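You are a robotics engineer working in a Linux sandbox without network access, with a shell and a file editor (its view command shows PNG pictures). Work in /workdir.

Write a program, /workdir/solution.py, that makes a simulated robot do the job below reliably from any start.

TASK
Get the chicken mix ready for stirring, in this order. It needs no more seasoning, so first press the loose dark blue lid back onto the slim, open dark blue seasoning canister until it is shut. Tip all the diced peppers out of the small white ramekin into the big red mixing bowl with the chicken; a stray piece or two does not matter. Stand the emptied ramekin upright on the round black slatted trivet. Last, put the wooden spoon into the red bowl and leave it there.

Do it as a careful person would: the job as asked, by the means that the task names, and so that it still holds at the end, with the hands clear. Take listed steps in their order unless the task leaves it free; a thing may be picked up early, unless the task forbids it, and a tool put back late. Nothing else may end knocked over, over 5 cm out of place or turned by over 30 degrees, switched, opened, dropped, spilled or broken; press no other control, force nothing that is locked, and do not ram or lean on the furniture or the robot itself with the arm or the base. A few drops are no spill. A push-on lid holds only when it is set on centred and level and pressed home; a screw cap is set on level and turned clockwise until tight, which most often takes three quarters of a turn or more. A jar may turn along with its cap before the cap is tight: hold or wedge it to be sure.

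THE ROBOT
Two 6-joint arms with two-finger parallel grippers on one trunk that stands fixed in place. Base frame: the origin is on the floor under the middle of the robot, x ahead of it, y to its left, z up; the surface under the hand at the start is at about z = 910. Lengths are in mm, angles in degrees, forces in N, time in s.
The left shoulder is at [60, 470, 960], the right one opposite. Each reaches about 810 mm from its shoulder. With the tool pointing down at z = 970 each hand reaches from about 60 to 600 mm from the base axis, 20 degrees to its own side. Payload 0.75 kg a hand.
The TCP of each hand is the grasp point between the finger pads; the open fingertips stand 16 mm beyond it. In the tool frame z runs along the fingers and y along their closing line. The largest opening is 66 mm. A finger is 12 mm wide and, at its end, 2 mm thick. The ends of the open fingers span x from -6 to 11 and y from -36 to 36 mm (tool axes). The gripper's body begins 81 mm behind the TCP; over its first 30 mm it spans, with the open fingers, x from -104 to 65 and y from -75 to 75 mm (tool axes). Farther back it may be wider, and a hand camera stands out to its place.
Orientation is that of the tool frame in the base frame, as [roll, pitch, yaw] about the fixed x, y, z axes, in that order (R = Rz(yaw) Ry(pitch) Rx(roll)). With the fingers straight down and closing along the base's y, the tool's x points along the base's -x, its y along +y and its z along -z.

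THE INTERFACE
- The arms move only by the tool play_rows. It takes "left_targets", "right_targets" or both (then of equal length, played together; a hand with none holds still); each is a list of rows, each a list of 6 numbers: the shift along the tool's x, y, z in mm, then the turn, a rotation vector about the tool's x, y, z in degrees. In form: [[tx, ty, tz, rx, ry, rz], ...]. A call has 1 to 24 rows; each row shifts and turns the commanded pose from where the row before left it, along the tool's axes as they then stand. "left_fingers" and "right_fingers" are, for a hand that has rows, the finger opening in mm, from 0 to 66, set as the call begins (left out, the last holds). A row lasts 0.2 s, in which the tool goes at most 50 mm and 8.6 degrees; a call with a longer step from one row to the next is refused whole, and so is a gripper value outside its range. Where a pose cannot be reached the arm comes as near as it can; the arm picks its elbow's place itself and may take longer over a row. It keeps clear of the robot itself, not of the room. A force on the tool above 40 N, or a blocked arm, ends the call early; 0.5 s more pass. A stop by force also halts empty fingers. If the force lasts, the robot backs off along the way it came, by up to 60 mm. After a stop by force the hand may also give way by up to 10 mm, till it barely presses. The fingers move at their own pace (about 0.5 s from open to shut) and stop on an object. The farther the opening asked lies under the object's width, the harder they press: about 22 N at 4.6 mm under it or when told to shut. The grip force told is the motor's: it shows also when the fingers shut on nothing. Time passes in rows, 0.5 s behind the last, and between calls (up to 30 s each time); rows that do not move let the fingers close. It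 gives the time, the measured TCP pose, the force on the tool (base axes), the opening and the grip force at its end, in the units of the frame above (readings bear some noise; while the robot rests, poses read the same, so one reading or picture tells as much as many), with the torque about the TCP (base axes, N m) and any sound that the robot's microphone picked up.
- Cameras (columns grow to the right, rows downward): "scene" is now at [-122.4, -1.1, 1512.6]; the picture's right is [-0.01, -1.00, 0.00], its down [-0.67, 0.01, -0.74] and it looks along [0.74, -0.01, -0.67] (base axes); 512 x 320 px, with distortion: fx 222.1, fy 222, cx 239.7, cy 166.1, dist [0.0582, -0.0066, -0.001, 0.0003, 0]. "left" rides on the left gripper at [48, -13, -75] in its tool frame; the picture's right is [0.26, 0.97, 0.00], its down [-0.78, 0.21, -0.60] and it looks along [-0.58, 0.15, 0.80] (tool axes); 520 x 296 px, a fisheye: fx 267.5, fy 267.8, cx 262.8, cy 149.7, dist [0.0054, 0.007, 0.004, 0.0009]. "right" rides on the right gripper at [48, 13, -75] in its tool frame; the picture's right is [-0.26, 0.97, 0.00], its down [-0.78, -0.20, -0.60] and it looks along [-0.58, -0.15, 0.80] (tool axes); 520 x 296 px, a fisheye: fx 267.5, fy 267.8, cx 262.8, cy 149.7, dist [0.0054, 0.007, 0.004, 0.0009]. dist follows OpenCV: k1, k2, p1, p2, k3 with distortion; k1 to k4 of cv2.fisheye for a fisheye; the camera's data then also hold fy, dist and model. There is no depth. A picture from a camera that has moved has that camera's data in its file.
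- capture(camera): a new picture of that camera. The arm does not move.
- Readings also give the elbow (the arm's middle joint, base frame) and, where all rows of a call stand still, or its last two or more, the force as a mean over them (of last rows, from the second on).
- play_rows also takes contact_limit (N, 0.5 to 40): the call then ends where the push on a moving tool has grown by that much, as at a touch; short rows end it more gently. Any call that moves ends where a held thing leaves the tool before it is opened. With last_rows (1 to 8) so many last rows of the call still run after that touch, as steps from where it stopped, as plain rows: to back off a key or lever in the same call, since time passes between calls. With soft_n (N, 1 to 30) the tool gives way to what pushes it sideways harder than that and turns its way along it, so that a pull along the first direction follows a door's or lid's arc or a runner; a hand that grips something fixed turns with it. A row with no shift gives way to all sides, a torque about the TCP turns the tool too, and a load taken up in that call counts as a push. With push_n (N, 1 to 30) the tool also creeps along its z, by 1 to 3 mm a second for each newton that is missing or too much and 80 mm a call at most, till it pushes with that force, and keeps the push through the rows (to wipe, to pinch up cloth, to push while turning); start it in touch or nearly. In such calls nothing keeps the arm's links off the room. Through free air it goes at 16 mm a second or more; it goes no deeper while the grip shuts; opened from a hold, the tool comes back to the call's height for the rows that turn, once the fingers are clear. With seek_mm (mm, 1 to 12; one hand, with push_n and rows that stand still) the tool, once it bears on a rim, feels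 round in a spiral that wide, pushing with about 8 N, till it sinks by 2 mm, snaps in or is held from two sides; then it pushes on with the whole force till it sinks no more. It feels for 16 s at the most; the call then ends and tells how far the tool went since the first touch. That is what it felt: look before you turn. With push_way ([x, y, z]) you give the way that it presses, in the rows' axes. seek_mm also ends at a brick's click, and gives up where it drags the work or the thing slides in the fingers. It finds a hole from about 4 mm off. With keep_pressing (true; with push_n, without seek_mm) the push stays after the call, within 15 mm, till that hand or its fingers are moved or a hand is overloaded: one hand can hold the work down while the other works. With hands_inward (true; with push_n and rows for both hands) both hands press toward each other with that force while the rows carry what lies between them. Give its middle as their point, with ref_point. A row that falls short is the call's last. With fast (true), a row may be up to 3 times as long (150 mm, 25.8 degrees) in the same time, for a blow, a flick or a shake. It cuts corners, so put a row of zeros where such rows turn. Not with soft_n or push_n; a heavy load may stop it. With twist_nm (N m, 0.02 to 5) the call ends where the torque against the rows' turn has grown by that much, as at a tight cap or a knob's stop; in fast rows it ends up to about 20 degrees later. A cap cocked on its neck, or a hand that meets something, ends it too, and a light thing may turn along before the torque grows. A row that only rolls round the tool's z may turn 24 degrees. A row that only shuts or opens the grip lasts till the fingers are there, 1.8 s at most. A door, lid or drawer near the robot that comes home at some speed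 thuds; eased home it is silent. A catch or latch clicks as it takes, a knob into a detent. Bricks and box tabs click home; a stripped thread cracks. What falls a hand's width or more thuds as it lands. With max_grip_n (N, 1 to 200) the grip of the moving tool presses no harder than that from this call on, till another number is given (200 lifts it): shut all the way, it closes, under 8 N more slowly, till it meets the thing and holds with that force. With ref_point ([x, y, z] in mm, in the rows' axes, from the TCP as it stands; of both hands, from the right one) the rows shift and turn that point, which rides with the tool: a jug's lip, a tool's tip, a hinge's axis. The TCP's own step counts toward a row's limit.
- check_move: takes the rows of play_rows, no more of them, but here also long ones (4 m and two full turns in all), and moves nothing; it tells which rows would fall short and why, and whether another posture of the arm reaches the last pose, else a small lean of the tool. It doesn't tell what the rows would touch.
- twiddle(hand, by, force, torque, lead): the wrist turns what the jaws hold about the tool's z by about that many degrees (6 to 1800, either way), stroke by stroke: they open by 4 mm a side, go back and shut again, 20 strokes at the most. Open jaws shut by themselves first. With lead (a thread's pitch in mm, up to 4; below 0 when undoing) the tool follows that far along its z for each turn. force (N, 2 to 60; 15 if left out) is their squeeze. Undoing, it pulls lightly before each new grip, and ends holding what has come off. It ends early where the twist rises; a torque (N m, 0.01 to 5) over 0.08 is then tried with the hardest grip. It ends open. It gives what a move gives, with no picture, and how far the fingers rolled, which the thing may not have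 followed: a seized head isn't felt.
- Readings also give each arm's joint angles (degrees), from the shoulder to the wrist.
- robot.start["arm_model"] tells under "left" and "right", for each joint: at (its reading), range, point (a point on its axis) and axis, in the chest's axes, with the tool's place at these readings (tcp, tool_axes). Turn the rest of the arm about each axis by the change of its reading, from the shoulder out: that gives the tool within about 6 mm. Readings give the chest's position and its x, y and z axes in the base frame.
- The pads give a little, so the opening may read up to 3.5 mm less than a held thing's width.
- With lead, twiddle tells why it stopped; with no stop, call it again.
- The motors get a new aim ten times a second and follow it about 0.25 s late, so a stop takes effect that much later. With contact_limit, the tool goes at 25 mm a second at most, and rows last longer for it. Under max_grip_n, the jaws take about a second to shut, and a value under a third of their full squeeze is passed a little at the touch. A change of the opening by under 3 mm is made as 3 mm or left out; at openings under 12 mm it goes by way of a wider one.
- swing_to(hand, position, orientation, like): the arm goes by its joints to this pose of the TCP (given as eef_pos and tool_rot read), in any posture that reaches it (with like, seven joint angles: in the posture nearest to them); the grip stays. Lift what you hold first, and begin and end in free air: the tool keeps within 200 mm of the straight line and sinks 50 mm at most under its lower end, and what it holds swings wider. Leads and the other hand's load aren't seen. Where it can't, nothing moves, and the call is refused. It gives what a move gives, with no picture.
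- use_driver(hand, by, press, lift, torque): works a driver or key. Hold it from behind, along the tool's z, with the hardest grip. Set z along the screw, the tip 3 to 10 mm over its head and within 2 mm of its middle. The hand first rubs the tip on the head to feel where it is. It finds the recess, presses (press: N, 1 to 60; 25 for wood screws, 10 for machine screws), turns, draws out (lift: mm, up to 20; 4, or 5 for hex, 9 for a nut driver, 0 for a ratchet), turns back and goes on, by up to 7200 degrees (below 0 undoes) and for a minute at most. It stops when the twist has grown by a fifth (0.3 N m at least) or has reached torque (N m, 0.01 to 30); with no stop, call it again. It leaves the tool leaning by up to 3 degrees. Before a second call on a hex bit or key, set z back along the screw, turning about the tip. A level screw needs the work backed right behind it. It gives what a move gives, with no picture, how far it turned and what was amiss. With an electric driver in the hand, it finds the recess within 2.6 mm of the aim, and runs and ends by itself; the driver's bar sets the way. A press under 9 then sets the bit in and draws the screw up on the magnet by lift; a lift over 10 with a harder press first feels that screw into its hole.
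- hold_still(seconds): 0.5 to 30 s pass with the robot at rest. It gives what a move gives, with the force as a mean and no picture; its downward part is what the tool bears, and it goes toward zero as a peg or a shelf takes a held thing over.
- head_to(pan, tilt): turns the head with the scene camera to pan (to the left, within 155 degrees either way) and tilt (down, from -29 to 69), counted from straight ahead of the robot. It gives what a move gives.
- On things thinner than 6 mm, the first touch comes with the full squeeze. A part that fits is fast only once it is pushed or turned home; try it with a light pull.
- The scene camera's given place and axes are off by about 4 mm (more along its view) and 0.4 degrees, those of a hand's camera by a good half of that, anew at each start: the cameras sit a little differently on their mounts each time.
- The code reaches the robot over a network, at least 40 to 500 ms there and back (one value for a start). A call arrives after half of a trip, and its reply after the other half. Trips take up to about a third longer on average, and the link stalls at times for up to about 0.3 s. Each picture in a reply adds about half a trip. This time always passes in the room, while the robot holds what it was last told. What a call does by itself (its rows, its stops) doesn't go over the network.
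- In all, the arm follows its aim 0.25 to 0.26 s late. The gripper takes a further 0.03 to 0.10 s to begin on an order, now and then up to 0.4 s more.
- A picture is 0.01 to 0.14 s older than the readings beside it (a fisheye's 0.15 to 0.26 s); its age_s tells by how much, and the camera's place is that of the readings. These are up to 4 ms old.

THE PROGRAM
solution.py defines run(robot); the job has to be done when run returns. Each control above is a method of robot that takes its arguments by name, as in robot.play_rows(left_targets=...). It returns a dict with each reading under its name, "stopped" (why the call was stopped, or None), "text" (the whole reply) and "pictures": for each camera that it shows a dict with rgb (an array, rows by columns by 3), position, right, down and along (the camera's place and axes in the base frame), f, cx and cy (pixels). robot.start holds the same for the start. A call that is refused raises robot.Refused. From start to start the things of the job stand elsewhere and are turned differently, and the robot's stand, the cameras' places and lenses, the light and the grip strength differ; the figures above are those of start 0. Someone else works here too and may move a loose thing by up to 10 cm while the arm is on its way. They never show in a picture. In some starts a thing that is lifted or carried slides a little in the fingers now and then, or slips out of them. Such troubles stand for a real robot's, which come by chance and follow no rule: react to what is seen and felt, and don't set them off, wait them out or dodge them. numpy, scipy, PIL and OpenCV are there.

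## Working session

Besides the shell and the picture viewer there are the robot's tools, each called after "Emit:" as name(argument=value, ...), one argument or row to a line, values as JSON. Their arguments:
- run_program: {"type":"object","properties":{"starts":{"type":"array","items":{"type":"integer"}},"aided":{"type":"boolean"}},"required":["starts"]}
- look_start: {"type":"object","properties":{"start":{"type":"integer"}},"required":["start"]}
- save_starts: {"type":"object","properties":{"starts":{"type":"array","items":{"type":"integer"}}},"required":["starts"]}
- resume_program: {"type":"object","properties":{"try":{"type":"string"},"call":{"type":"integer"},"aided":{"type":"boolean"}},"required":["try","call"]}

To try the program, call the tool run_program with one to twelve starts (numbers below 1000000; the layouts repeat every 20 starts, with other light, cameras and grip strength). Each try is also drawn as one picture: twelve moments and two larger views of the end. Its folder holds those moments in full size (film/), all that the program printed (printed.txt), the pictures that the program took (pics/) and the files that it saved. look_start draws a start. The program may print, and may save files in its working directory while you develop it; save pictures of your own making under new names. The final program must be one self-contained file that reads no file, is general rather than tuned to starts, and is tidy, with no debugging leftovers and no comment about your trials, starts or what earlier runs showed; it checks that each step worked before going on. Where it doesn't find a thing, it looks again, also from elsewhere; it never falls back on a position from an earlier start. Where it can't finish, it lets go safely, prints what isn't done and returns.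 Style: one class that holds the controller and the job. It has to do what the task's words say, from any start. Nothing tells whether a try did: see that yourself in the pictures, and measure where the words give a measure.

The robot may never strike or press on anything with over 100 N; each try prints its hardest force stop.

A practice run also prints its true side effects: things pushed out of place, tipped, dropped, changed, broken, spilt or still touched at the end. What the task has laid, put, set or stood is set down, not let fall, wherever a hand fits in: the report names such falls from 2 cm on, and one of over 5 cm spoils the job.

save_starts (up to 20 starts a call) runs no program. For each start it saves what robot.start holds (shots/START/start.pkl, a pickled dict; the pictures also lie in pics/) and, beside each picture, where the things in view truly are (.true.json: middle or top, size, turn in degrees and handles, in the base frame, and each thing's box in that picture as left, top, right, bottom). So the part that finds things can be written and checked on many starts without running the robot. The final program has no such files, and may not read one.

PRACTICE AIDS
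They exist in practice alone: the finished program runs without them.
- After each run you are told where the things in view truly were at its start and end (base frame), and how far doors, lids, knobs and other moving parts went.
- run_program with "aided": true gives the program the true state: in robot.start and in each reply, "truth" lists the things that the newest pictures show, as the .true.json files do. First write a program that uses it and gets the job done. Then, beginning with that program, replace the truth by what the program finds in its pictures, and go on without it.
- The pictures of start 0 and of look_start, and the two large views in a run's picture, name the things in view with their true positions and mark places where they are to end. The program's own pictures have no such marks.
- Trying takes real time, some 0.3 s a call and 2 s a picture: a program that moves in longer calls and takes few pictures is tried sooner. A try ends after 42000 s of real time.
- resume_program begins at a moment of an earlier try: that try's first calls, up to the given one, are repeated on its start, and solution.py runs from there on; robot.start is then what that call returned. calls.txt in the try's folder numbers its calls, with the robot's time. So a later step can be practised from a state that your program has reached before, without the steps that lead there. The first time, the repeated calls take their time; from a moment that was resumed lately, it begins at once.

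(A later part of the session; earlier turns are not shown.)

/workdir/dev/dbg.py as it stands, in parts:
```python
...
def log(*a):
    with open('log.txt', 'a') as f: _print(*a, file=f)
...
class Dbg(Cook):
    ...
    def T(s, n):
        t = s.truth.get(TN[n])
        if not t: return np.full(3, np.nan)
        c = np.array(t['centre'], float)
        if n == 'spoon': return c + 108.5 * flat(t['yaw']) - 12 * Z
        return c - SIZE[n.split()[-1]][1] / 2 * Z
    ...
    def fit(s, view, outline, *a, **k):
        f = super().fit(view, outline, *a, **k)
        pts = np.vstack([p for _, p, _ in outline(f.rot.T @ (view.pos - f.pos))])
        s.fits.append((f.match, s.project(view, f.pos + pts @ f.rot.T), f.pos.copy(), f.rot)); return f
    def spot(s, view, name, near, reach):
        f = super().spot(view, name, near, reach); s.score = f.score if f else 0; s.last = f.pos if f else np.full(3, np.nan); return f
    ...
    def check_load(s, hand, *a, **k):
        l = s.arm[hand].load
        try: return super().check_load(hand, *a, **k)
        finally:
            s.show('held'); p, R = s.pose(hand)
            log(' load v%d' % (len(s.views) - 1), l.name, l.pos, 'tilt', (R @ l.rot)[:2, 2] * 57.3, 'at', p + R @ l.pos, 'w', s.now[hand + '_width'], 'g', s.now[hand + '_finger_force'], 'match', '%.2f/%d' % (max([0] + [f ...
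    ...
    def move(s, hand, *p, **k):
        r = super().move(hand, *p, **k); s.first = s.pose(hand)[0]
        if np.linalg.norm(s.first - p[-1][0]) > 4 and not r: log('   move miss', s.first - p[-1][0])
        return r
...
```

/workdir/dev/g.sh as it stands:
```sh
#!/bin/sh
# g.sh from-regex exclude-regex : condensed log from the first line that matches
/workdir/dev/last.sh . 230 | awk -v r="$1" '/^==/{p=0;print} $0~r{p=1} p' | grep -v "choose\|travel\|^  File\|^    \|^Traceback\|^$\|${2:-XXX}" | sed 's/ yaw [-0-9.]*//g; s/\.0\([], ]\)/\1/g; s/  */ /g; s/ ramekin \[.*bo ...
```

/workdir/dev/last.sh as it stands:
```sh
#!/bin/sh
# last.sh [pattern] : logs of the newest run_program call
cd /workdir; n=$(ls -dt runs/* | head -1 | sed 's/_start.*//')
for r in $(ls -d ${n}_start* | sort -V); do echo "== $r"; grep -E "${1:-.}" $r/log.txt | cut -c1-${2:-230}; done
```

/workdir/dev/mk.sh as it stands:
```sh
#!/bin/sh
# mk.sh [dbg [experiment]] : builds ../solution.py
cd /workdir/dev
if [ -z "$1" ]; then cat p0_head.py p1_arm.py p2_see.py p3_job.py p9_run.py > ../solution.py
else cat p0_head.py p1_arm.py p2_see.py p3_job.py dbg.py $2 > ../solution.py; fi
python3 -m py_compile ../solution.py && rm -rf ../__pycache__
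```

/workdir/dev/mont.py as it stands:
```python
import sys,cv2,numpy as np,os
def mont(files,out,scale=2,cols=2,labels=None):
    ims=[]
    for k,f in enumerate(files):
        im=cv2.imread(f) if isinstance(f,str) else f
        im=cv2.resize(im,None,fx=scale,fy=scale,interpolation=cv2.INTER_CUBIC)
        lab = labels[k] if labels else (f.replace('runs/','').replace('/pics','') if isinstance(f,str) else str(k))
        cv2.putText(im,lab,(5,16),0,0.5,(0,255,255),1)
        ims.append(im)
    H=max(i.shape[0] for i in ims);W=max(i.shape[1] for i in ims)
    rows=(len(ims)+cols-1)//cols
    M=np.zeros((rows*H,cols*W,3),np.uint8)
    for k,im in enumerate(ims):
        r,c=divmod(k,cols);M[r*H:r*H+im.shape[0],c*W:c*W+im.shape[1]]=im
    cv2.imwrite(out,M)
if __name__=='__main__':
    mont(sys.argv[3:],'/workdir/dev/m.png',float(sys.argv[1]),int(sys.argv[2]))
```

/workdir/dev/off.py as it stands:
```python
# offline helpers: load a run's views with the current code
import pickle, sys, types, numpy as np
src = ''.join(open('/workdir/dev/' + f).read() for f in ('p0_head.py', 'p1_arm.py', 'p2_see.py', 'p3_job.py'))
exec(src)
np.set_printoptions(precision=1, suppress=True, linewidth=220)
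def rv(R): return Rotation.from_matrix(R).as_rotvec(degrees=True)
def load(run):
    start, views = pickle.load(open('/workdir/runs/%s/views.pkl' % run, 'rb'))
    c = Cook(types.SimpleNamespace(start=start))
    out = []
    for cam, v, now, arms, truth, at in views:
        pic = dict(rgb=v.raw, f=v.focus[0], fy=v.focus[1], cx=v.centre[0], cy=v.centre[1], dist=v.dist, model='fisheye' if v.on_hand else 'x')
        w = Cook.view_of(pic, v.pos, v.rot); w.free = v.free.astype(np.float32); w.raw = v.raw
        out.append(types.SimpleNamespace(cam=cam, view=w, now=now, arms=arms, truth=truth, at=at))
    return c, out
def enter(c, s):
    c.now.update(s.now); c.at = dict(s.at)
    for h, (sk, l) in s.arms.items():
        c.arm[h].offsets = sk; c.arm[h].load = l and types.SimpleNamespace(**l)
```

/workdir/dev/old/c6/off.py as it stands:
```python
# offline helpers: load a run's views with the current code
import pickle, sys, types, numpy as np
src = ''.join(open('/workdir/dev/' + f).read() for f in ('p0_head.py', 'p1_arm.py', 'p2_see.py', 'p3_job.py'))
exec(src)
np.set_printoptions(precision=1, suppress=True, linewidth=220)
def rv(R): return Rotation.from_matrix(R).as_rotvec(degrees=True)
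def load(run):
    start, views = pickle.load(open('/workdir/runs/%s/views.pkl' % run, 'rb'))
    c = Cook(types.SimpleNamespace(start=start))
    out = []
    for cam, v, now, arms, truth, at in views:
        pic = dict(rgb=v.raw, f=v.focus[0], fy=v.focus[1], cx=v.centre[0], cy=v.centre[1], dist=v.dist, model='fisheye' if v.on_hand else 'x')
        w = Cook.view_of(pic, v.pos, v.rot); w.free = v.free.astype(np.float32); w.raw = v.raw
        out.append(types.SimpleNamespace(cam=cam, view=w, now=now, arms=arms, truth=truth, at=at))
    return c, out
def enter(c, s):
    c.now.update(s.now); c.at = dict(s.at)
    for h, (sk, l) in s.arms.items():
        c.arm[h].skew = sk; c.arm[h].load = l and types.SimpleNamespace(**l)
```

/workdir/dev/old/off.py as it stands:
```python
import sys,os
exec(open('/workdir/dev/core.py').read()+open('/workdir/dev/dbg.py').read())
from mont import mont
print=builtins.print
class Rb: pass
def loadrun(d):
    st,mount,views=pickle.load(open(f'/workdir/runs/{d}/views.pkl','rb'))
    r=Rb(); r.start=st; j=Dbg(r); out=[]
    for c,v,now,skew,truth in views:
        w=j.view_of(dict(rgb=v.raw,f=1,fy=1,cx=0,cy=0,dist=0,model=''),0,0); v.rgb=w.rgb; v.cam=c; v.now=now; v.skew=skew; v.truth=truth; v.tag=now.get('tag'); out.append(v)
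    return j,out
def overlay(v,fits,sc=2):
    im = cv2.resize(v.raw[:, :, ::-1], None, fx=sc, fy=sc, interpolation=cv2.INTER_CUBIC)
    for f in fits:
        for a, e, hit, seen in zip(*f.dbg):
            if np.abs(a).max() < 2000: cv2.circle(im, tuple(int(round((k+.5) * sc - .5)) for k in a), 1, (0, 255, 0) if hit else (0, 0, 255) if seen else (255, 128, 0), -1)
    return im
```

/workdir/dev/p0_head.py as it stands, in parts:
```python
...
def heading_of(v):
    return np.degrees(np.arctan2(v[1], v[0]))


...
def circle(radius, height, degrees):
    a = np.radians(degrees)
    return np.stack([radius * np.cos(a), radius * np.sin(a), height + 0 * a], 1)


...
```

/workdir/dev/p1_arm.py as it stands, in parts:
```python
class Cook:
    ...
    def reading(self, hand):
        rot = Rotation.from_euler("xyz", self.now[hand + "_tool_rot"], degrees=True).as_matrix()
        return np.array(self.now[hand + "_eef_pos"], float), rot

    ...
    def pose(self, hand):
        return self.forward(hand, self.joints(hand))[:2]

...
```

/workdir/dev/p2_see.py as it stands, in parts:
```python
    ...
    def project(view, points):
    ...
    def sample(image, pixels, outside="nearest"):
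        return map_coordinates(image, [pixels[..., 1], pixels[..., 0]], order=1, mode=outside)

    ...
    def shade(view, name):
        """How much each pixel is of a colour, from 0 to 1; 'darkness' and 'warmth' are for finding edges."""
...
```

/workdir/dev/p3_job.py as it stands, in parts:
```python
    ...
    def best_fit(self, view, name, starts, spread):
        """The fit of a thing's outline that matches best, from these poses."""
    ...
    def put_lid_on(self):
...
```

Emit:
run_program(
  starts=[0,1,5],
  aided=true,
)

```text
start 0: the program ran to its end; ended at 113 s after 78 calls; force stops 1, the hardest at 40 N; side effects: none; picture: runs/046_start0/film.png
truly, at the start (base frame, mm): seasoning canister middle [400.0, -280.0, 965.0], turned -90.0 degrees; ramekin middle [360.0, 190.0, 939.0], turned -90.0 degrees; mixing bowl middle [400.0, -50.0, 966.0], turned -90.0 degrees; trivet middle [340.0, 360.0, 919.0], turned -90.0 degrees; wooden spoon middle [537.0, -345.0, 922.0], turned -89.0 degrees; canister lid middle [340.0, -380.0, 914.0], turned -90.0 degrees; spoon rest middle [537.0, -335.0, 917.0], turned -89.0 degrees; top worktop unit drawer middle [458.0, 370.0, 780.0], slid to 0.0 (shut 0.0, open 475.0)
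truly, at the end (base frame, mm): seasoning canister middle [407.0, -278.0, 965.0], turned -91.0 degrees; ramekin middle [360.0, 190.0, 939.0], turned -90.0 degrees; mixing bowl middle [400.0, -50.0, 966.0], turned -90.0 degrees; trivet middle [340.0, 360.0, 919.0], turned -90.0 degrees; wooden spoon middle [537.0, -345.0, 922.0], turned -89.0 degrees; canister lid middle [407.0, -278.0, 1018.0], turned -76.0 degrees; spoon rest middle [537.0, -335.0, 917.0], turned -89.0 degrees; top worktop unit drawer middle [458.0, 370.0, 780.0], slid to 0.0 (shut 0.0, open 475.0); cheese bowl middle [600.0, 110.0, 946.0], turned -90.0 degrees
truly, parts that move: top worktop unit drawer slides from 0 (shut) to 475 (open) mm: 0 at the start, 0 to 0 on the way, 0 at the end; right pan cupboard door turns from 0 (shut) to 108 (open) degrees: 0 at the start, 0 to 0 on the way, 0 at the end; left pan cupboard door turns from 0 (shut) to 108 (open) degrees: 0 at the start, 0 to 0 on the way, 0 at the end

start 1: the program ran to its end; ended at 123 s after 78 calls; force stops 0; side effects: none; picture: runs/046_start1/film.png
truly, at the start (base frame, mm): seasoning canister middle [400.0, -280.0, 965.0], turned -90.0 degrees; ramekin middle [360.0, 190.0, 939.0], turned -90.0 degrees; mixing bowl middle [400.0, -50.0, 966.0], turned -90.0 degrees; trivet middle [340.0, 360.0, 919.0], turned -90.0 degrees; wooden spoon middle [537.0, -345.0, 922.0], turned -89.0 degrees; canister lid middle [340.0, -380.0, 914.0], turned -90.0 degrees; spoon rest middle [537.0, -335.0, 917.0], turned -89.0 degrees; top worktop unit drawer middle [458.0, 370.0, 780.0], slid to 0.0 (shut 0.0, open 475.0); chip bowl middle [580.0, -750.0, 953.0], turned -90.0 degrees
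truly, at the end (base frame, mm): seasoning canister middle [417.0, -280.0, 965.0], turned -91.0 degrees; ramekin middle [360.0, 190.0, 939.0], turned -90.0 degrees; mixing bowl middle [400.0, -50.0, 966.0], turned -90.0 degrees; trivet middle [340.0, 360.0, 919.0], turned -90.0 degrees; wooden spoon middle [537.0, -345.0, 922.0], turned -89.0 degrees; canister lid middle [417.0, -280.0, 1018.0], turned -93.0 degrees; spoon rest middle [537.0, -335.0, 917.0], turned -89.0 degrees; top worktop unit drawer middle [458.0, 370.0, 780.0], slid to 0.0 (shut 0.0, open 475.0); cheese bowl middle [600.0, 110.0, 946.0], turned -90.0 degrees
truly, parts that move: top worktop unit drawer slides from 0 (shut) to 475 (open) mm: 0 at the start, 0 to 0 on the way, 0 at the end; right pan cupboard door turns from 0 (shut) to 108 (open) degrees: 0 at the start, 0 to 0 on the way, 0 at the end; left pan cupboard door turns from 0 (shut) to 108 (open) degrees: 0 at the start, 0 to 0 on the way, 0 at the end

start 5: the program ran to its end; ended at 101 s after 76 calls; force stops 0; side effects: none; picture: runs/046_start5/film.png
truly, at the start (base frame, mm): seasoning canister middle [400.0, -230.0, 965.0], turned -90.0 degrees; ramekin middle [360.0, 240.0, 939.0], turned -90.0 degrees; mixing bowl middle [400.0, 0.0, 966.0], turned -90.0 degrees; trivet middle [340.0, 410.0, 919.0], turned -90.0 degrees; wooden spoon middle [537.0, -295.0, 922.0], turned -89.0 degrees; canister lid middle [340.0, -330.0, 914.0], turned -90.0 degrees; spoon rest middle [537.0, -285.0, 917.0], turned -89.0 degrees; top worktop unit drawer middle [458.0, 420.0, 780.0], slid to 0.0 (shut 0.0, open 475.0); chip bowl middle [580.0, -700.0, 953.0], turned -90.0 degrees
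truly, at the end (base frame, mm): seasoning canister middle [403.0, -230.0, 965.0], turned -90.0 degrees; ramekin middle [360.0, 240.0, 939.0], turned -90.0 degrees; mixing bowl middle [400.0, 0.0, 966.0], turned -90.0 degrees; trivet middle [340.0, 410.0, 919.0], turned -90.0 degrees; wooden spoon middle [537.0, -295.0, 922.0], turned -89.0 degrees; canister lid middle [403.0, -230.0, 1018.0], turned -75.0 degrees; spoon rest middle [537.0, -285.0, 917.0], turned -89.0 degrees; top worktop unit drawer middle [458.0, 420.0, 780.0], slid to 0.0 (shut 0.0, open 475.0)
truly, parts that move: top worktop unit drawer slides from 0 (shut) to 475 (open) mm: 0 at the start, 0 to 0 on the way, 0 at the end; right pan cupboard door turns from 0 (shut) to 108 (open) degrees: 0 at the start, 0 to 0 on the way, 0 at the end; left pan cupboard door turns from 0 (shut) to 108 (open) degrees: 0 at the start, 0 to 0 on the way, 0 at the end
```

```bash
cd /workdir; dev/g.sh "sight" "survey c[0-9]* \(can\|lid \)\|inside\|grip\|^ load" | sed 's/score.*match/m/; s/\[[^]]*\] err/err/'
```

```text
== runs/046_start0
 sight v2 lid err [-3.2 -2.8 -0.8] off [-0.1 -0.2 0.1 -1.2 1. -0. ] m 0.99/2
 sight v5 lid err [-2.1 -3.1 -0.7] off [ 0.2 -0.2 0.1 -1.5 1.1 -0.4] m 0.99/1
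 sight v8 lid err [-1.5 -3.4 -0.4] off [ 0.3 -0.2 0.1 -1.4 1. -0.7] m 1.00/1
 sight v9 lid err [-2.4 -2.9 -0.4] off [ 0.4 -0.2 0.1 -1.4 1. -0.6] m 1.00/1
 sight v10 lid err [-2.4 -3. -0.3] off [ 0.4 -0.2 0.1 -1.4 1. -0.6] m 0.97/1
 sight v12 can err [-3. -3.6 0.5] off [ 0.2 -0.2 0.1 -1.4 1. -0.6] m 0.94/1
 sight v13 can err [-3.5 -3.9 0.8] off [ 0.2 -0.2 0.1 -1.4 1. -0.6] m 0.80/2
open [ 16.3 -2.9 -117. ] lid [384, -278, 1021] tilt 11 can [400, -280, 965] tilt 0
landed lid [384, -278, 1021] tilt 11 can [400, -280, 965] tilt 0
survey c57 lidded can [ 384.1 -286.5] [-15.9 -6.5]
 sight v18 lidded can err [-16.1 -2.2 -2.6] off [ 0.2 -0.2 0.1 -1.4 1. -0.6] m 0.81/8
 sight v19 lidded can err [-18.8 -0.7 0.7] off [ 0.2 -0.2 0.1 -1.4 1. -0.6] m 0.84/8
before lid [384, -278, 1021] tilt 11 can [400, -280, 965] tilt 0
pushed lid [405, -277, 1020] tilt 0 can [405, -277, 965] tilt 0
swept lid [410, -277, 1021] tilt 2 can [408, -277, 966] tilt 2
 sight v23 lidded can err [ 12.4 -6.8 -18.9] off [ 0.2 -0.2 0.1 -1.4 1. -0.6] m 0.65/8
centred lid [406, -277, 1020] tilt 0 can [406, -277, 965] tilt 0
 move miss [0.7 1.6 9.9]
 TEXT 75 ['heard: snap']
 move miss [ 4.7 3.4 20.7]
 STOP 78 play_rows stopped in row 3 (right hand): the force on the tool passed its limit at 40 N (the reading
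^^^^^^^^^^
RuntimeError: stopped in row 3 (right hand): the force on the tool passed its limit at 40 N (the readings are from after the stop); the commanded pose is now the measured one
END t=113 calls 78 lid [407, -278, 1018] tilt 0 can [407, -278, 965] tilt 0
== runs/046_start1
 sight v2 lid err [ 0.7 -5.8 -0.7] off [ 0.7 0.3 -0.3 -4.4 0.4 -0. ] m 0.99/2
 sight v5 lid err [ 2. -1.3 0.1] off [ 0.8 0.4 -0.3 -4.7 0.3 -0.1] m 1.00/1
 sight v8 lid err [ 0. -3. -1.] off [ 0.9 0.4 -0.3 -4.9 0.6 0.9] m 0.99/1
 sight v9 lid err [ 0.3 -2.9 -1.5] off [ 1. 0.3 -0.3 -5. 0.6 1. ] m 0.98/1
 sight v10 lid err [ 0.1 -2.7 -1.3] off [ 1. 0.3 -0.3 -5. 0.6 1. ] m 0.92/1
 sight v12 can err [-1. -3.8 1.4] off [ 0.9 0.4 -0.3 -5. 0.6 1.1] m 0.90/3
 sight v13 can err [-1.2 -3.5 1.2] off [ 0.9 0.4 -0.3 -5. 0.6 1.1] m 0.78/2
open [ 11.2 -2. -117. ] lid [385, -278, 1022] tilt 11 can [400, -280, 965] tilt 0
landed lid [385, -278, 1022] tilt 11 can [400, -280, 965] tilt 0
survey c58 lidded can [ 393.7 -278.6] [-6.3 1.4]
 sight v18 lidded can err [ 0.7 -6.4 -7.4] off [ 0.9 0.4 -0.3 -5. 0.6 1.1] m 0.72/8
 sight v19 lidded can err [ 1.1 -5.3 2.5] off [ 0.9 0.4 -0.3 -5. 0.6 1.1] m 0.65/8
before lid [385, -278, 1022] tilt 11 can [400, -280, 965] tilt 0
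pushed lid [417, -280, 1020] tilt 0 can [416, -280, 965] tilt 0
swept lid [421, -279, 1020] tilt 2 can [419, -279, 966] tilt 2
 sight v23 lidded can err [ 2.4 -8.1 -1.3] off [ 0.9 0.4 -0.3 -5. 0.6 1.1] m 0.69/8
centred lid [418, -279, 1020] tilt 0 can [417, -279, 965] tilt 0
 TEXT 77 ['heard: snap']
 press 10 c77 t=121 pos [ 415.7 -287.5 1040.1] lead [-12.9 11.2 -13.5] F [11.5 3.6 22.6]
END t=123 calls 78 lid [417, -280, 1018] tilt 0 can [417, -280, 965] tilt 0
== runs/046_start5
 sight v2 lid err [ 5. -8.8 -0.6] off [ 0.5 0.1 -0.4 -5.7 -0.2 -0. ] m 1.00/3
 move miss [ 5.9 -5.3 1.4]
 sight v5 lid err [ 7. -7.9 -0.3] off [ 1.2 0.4 -0.6 -6.6 0.2 0.2] m 0.99/1
 sight v8 lid err [ 7.2 -3.1 -0.4] off [ 1.3 0.4 -0.6 -6.5 -0. -1.6] m 0.99/1
 sight v9 lid err [ 6.7 -2.6 0.1] off [ 1.3 0.5 -0.6 -6.5 -0.1 -1.7] m 1.00/1
 sight v10 lid err [ 6.2 -2.5 0.5] off [ 1.3 0.5 -0.6 -6.5 -0.1 -1.7] m 0.96/1
 sight v12 can err [ 5.1 -6.4 1.7] off [ 1.3 0.3 -0.3 -6.5 -0.3 -1.8] m 0.93/1
 sight v13 can err [ 3.7 -5.8 1.6] off [ 1.3 0.3 -0.3 -6.5 -0.3 -1.8] m 0.82/2
open [ 11.7 0. -117. ] lid [384, -230, 1021] tilt 11 can [400, -230, 965] tilt 0
landed lid [384, -230, 1021] tilt 11 can [400, -230, 965] tilt 0
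survey c56 lidded can [ 399.5 -233. ] [-0.5 -3. ]
 sight v18 lidded can err [-8.8 -9.2 2.4] off [ 1.3 0.3 -0.3 -6.5 -0.3 -1.8] m 0.71/8
 sight v19 lidded can err [-8.7 -7.5 1.9] off [ 1.3 0.3 -0.3 -6.5 -0.3 -1.8] m 0.82/8
before lid [384, -230, 1021] tilt 11 can [400, -230, 965] tilt 0
pushed lid [402, -230, 1020] tilt 0 can [402, -230, 965] tilt 0
swept lid [406, -229, 1020] tilt 1 can [405, -229, 966] tilt 1
 sight v23 lidded can err [ 8.3 -8.8 -0.4] off [ 1.3 0.3 -0.3 -6.5 -0.3 -1.8] m 0.57/8
centred lid [404, -229, 1020] tilt 0 can [403, -230, 965] tilt 0
 TEXT 75 ['heard: snap']
 press 10 c75 t=99 pos [ 407.4 -239.7 1040.4] lead [-18.3 10.5 -15.7] F [ 7.1 2.7 19. ]
END t=101 calls 76 lid [403, -230, 1018] tilt 0 can [403, -230, 965] tilt 0
```

```bash
cd /workdir/dev; tail -3 ../runs/044_start0/calls.txt | cut -c1-150; cat >> dbg.py <<'E'
class Resumed:
    """mix-in: carries on from a moment of an earlier try"""
    def __init__(s, robot):
        import types
        start, views = pickle.load(open('/workdir/runs/%s/views.pkl' % s.origin, 'rb'))
        s.real = robot
        super().__init__(types.SimpleNamespace(start=start))
        s.robot = types.SimpleNamespace(start=start, Refused=robot.Refused, **{n: getattr(robot, n) for n in ('play_rows', 'capture', 'swing_to', 'head_to', 'hold_still')})
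        s.now.update(robot.start)
        for h, a in s.arm.items(): a.aim = s.reading(h)
E
cat > e7.py <<'E'
class E(Resumed, Dbg):
    origin = '044_start0'
    def run(s):
        s.put_lid_on()
    def take_lid(s, hand):
        super().take_lid(hand); pos, rot = s.pose(hand)
        s.move(hand, (pos + 12 * Z, rot), (pos + 40 * X + 22 * Z, rot), step=10); s.check_load(hand); raise RuntimeError('end')
EXP = E
E
./mk.sh dbg e7.py
```

```text
56 83.4 s swing_to
57 84.4 s play_rows
58 84.8 s capture
```

Emit:
resume_program(
  try="044_start0",
  call=55,
  aided=true,
)

```text
start 0: the program ran to its end; ended at 139 s after 39 calls; force stops 0; side effects: seasoning can/cap is still touched; picture: runs/047_start0/film.png
truly, at the start (base frame, mm): seasoning canister middle [400.0, -280.0, 965.0], turned -90.0 degrees; ramekin middle [360.0, 190.0, 939.0], turned -90.0 degrees; mixing bowl middle [400.0, -50.0, 966.0], turned -90.0 degrees; trivet middle [340.0, 360.0, 919.0], turned -90.0 degrees; wooden spoon middle [537.0, -345.0, 922.0], turned -89.0 degrees; canister lid middle [340.0, -380.0, 914.0], turned -90.0 degrees; spoon rest middle [537.0, -335.0, 917.0], turned -89.0 degrees; top worktop unit drawer middle [458.0, 370.0, 780.0], slid to 0.0 (shut 0.0, open 475.0)
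truly, at the end (base frame, mm): seasoning canister middle [400.0, -280.0, 965.0], turned -90.0 degrees; ramekin middle [360.0, 190.0, 939.0], turned -90.0 degrees; mixing bowl middle [400.0, -50.0, 966.0], turned -90.0 degrees; trivet middle [340.0, 360.0, 919.0], turned -90.0 degrees; wooden spoon middle [537.0, -345.0, 922.0], turned -89.0 degrees; canister lid middle [276.0, -225.0, 929.0], turned -158.0 degrees; spoon rest middle [537.0, -335.0, 917.0], turned -89.0 degrees; top worktop unit drawer middle [458.0, 370.0, 780.0], slid to 0.0 (shut 0.0, open 475.0); left pan cupboard door middle [259.0, -77.0, 511.0], turned to 0.0 degrees (shut 0.0, open 108.0)
truly, parts that move: top worktop unit drawer slides from 0 (shut) to 475 (open) mm: 0 at the start, 0 to 0 on the way, 0 at the end; right pan cupboard door turns from 0 (shut) to 108 (open) degrees: 0 at the start, 0 to 0 on the way, 0 at the end; left pan cupboard door turns from 0 (shut) to 108 (open) degrees: 0 at the start, 0 to 0 on the way, 0 at the end
```

```bash
cd /workdir; dev/g.sh "." | sed 's/score.*match/m/; s/\[[^]]*\] err/err/'; ls -dt runs/* | head -1; ls $(ls -dt runs/* | head -1)
```

```text
== runs/047_start0
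== runs/047_start0
survey c1 can [ 399.8 -287. ] [-0.2 -7. ] bowl [390.4 -54.6] [-9.6 -4.6]
survey c2 lid [ 317.1 -257.5] [-5.9 -4.5]
 inside 105.1 true 103 [ 319.1 -258.7 910. ] m 1.00
 move miss [-2.7 0.7 3. ]
 sight v2 lid err [ 0.4 -4. -0.5] off [ 0.6 0.1 0.4 -2.7 0.8 -0.2] m 1.00/1
 move miss [-2.4 2.9 2.3]
survey c13 can [ 400.9 -286.2] [ 0.9 -6.2] bowl [390.2 -54.6] [-9.8 -4.6]
survey c14 lid [ 249.2 -227.5] [-5.8 -4.5]
 inside 37 true 35 [ 251. -228.6 910. ] m 1.00
 sight v5 lid err [-0.4 -2. -0.8] off [ 0.7 -0.1 0.5 -2.6 0.6 -0.2] m 1.00/1
survey c25 can [ 401. -286.4] [ 1. -6.4] bowl [390.1 -54.7] [-9.9 -4.7]
survey c26 lid [ 229. -227.9] [-6. -4.9]
 inside 16.1 true 15 [ 230.1 -228.8 910. ] m 1.00
 sight v8 lid err [-0.6 1.4 -0.1] off [ 0.6 -0.1 0.5 -2.4 0.4 -0.7] m 1.00/1
 sight v9 lid err [-2.2 0.4 -0.5] off [ 0.6 -0.1 0.5 -2.4 0.5 -0.7] m 0.95/1
 sight v10 lid err [-2.2 0.9 -1.1] off [ 0.6 -0.1 0.5 -2.4 0.5 -0.7] m 0.96/1
 grip 0 c37 t=137 pos [ 192.4 -209.8 918.3] lead [-1.4 -1.6 -3.7] F [ 2.2 -6.3 3. ] w 6.1 g 22 q [ 101 19 131 -64 89 -118]
 load v11 lid [-3.7 2.2 42.7] tilt [15.4 -3.2] at [ 272.1 -223.2 930.7] w 7.2 g 0 match 0.00/0 | true lid [275, -225, 929] tilt 167 can [400, -280, 965] tilt 0
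line 1170, in run
RuntimeError: the lid has slipped
END t=139 calls 39 lid [275, -225, 929] tilt 167 can [400, -280, 965] tilt 0
runs/047_start0
calls.txt
d02_lid.jpg
d05_lid.jpg
d08_lid.jpg
d09_lid.jpg
d10_lid.jpg
d11_held.jpg
film
film.png
log.txt
pics
printed.txt
solution.py
views.pkl
```

```bash
cd /workdir; tail -5 runs/047_start0/calls.txt; python3 - <<'E'
import cv2,glob,sys,numpy as np
sys.path.insert(0,'dev')
from mont import mont
import pickle
ims=[];lab=[]
for run,idx in (('047_start0',(2,8,10,11)),('046_start0',(2,8,10,11))):
    st,V=pickle.load(open('runs/%s/views.pkl'%run,'rb'))
    for i in idx:
        im=V[i][1].raw[:,:,::-1]
        ims.append(np.clip(im[0:170,150:370]*1.5,0,255).astype(np.uint8)); lab.append('%s %d'%(run,i))
mont(ims,'dev/m.png',1.8,4,lab)
E
```

```text
90 133.7 s play_rows
91 134.8 s play_rows
92 136.6 s play_rows
93 138.8 s play_rows
94 139.2 s capture
```

View /workdir/dev/m.png

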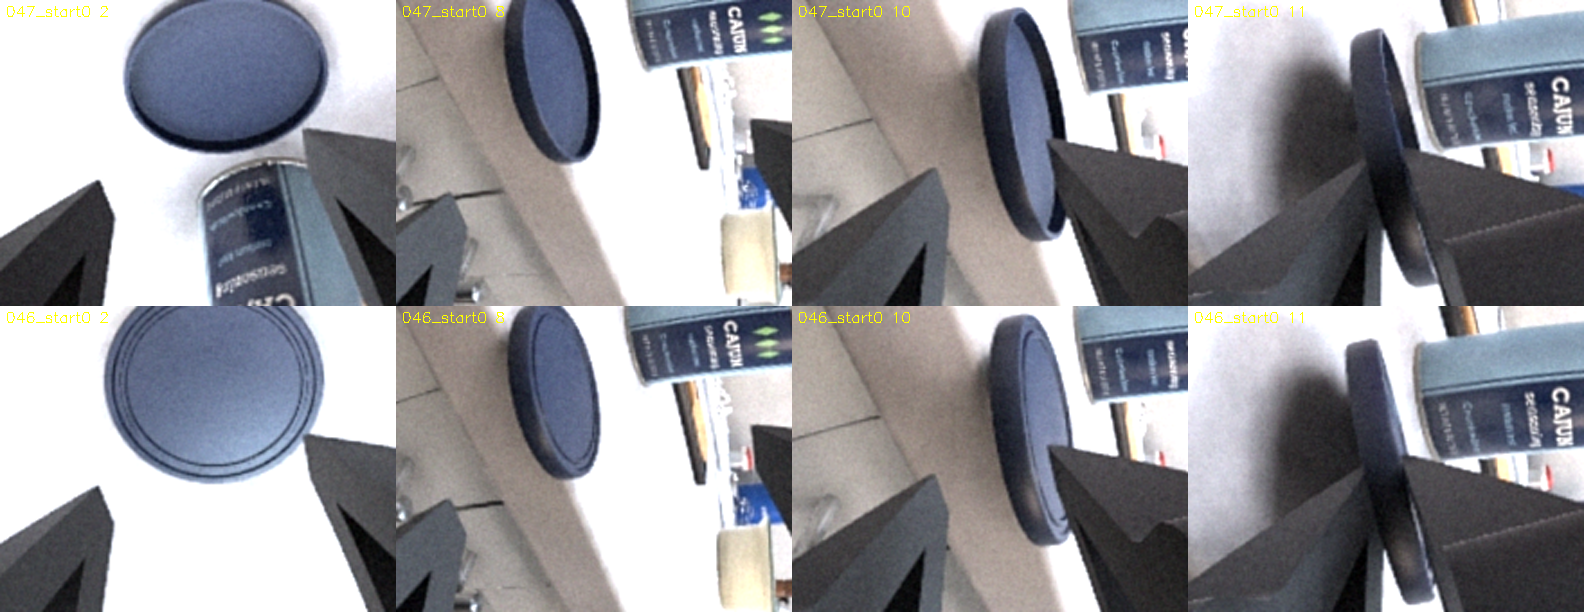

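```bash
cd /workdir/dev; cat > t_wall.py <<'E'
exec(open('off.py').read())
import glob,os,re
def outl(c, eye):
    radius=32.3
    facing = np.degrees(np.arccos(min(radius / np.hypot(eye[0], eye[1]), 1.0)))
    left, right = circle(radius, 0.0, heading_of(eye) + np.array([-facing, facing]))
    return [c.line("darkness", right - 100 * Z, right - 12*Z, 40, 0.02), c.line("darkness", left - 12*Z, left - 100 * Z, 40, 0.02)]
ims=[]
for run in sys.argv[1:]:
    c,V=load(run)
    for line in open('../runs/%s/log.txt'%run):
        m=re.match(r' sight v(\d+) lidded',line)
        if not m: continue
        i=int(m[1]); s=V[i]; enter(c,s); v=s.view
        tc=np.array(s.truth['seasoning canister']['centre'])-55*Z
        seen=c.spot(v,'lidded canister',tc*(1,1,1),60)
        res=[]
        for start in (tc+(-15,5,0),tc+(8,-8,0)):
          best=None
          for re_ in ((10,5,3,2),(20,12,6,3,2)):
            f=c.fit(v,lambda e:outl(c,e),start+113.5*Z,np.eye(3),[15,15,.01,.3,.3,.01],re_)
            best=f if not best or f.match>best.match else best
          res+=[(best.pos-113.5*Z-tc)[:2],'%.2f'%best.match]
        print(run,i,'spot',seen and seen.pos-tc,'walls',*res)
        im=cv2.resize(v.raw[:,:,::-1],None,fx=2,fy=2,interpolation=cv2.INTER_CUBIC); im=np.clip(im*1.3,0,255).astype(np.uint8)
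        pts=np.vstack([p for _,p,_ in outl(c,best.rot.T@(v.pos-best.pos))])
        for a in c.project(v,best.pos+pts@best.rot.T): cv2.circle(im,tuple(int(round(k*2+.5)) for k in a),1,(0,255,0),-1)
        ims.append(im[:400,200:900])
from mont import mont
mont(ims[:6],'m.png',0.7,3)
for d in sorted(glob.glob('../runs/04[1-7]*_start*/views.pkl')):
    run=d.split('/')[2]; c,V=load(run); out=[]
    for line in open('../runs/%s/log.txt'%run) if os.path.exists('../runs/%s/log.txt'%run) else []:
        m=re.match(r' sight v(\d+) lid \[([^\]]*)\]',line)
        if not m or int(m[1])>10: continue
        v=V[int(m[1])].view; at=np.array(m[2].split(),float)
        f=c.best_fit(v,'lid',[(at+7*Z,np.eye(3))],[10,10,10,5,5,.01])
        far=heading_of(f.pos-v.pos)+np.arange(-50,51,5.)
        light=lambda pts:-np.median(c.sample(c.shade(v,'darkness'),c.project(v,f.pos+pts@f.rot.T)))
        out.append('%.2f'%(light(circle(33,-2.5,far))/light(circle(14,0,far))))
    print(run,*out)
E
python3 t_wall.py 046_start1 046_start0 046_start5
```

```text
046_start1 18 spot [-7.3 -5.5  3.5] walls [-15.6   3.7] 0.12 [ 0.7 -7. ] 0.32
046_start1 19 spot [26.4 -6.2  0. ] walls [-15.    6.2] 0.58 [19.9 -2.6] 0.57
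046_start1 23 spot [ 3.9 -8.5 -1.9] walls [-15.2   4.7] 0.33 [ 5.8 -7.7] 0.52
046_start0 18 spot [-26.   -0.3   9.3] walls [-16.3   2.7] 0.25 [-5.3 -5.7] 0.30
046_start0 19 spot [ 3.8 -2.9  0. ] walls [-3.2  4.4] 0.51 [ 15.5 -10.1] 0.36
046_start0 23 spot [-2.4 -4.  -2.4] walls [-14.5   5.8] 0.58 [ 8.1 -7.4] 0.51
046_start5 18 spot [ -1.8 -10.6   0.7] walls [-15.7   3.5] 0.08 [-1.6 -6.2] 0.29
046_start5 19 spot [ 20.4 -10.5   0. ] walls [-14.   5.] 0.56 [20.9 -6.6] 0.59
046_start5 23 spot [ 14.4 -10.1  -4.1] walls [-14.3   6.3] 0.42 [12.3 -8.8] 0.58
041_start0 0.73 0.75 0.77 0.75 0.82
041_start1 0.56 0.67 0.76 0.83 0.89
042_start0 0.75 0.73 0.76 0.75 0.81
042_start1 0.56 0.66 0.75 0.84 0.88
042_start2 0.66 0.66 0.79 0.76 0.83
042_start5 0.62 0.70 0.75 0.90 0.95
043_start0 0.73 0.75 0.77 0.76 0.82
043_start1 0.56 0.65 0.75 0.84 0.88
043_start2 0.65 0.64 0.78 0.77 0.82
043_start5 0.60 0.68 0.80 0.88 0.93
044_start0 0.68 0.76 0.77 0.74 0.81
044_start1 0.56 0.68 0.75 0.84 0.89
044_start5 0.60 0.68 0.77 0.88 0.94
045_start0
045_start1
045_start5
046_start0 0.74 0.73 0.74 0.73 0.82
046_start1 0.59 0.69 0.73 0.76 0.82
046_start5 1.64 0.70 0.77 0.75 0.83
047_start0 0.18 0.19 0.20 0.27 2.02
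```

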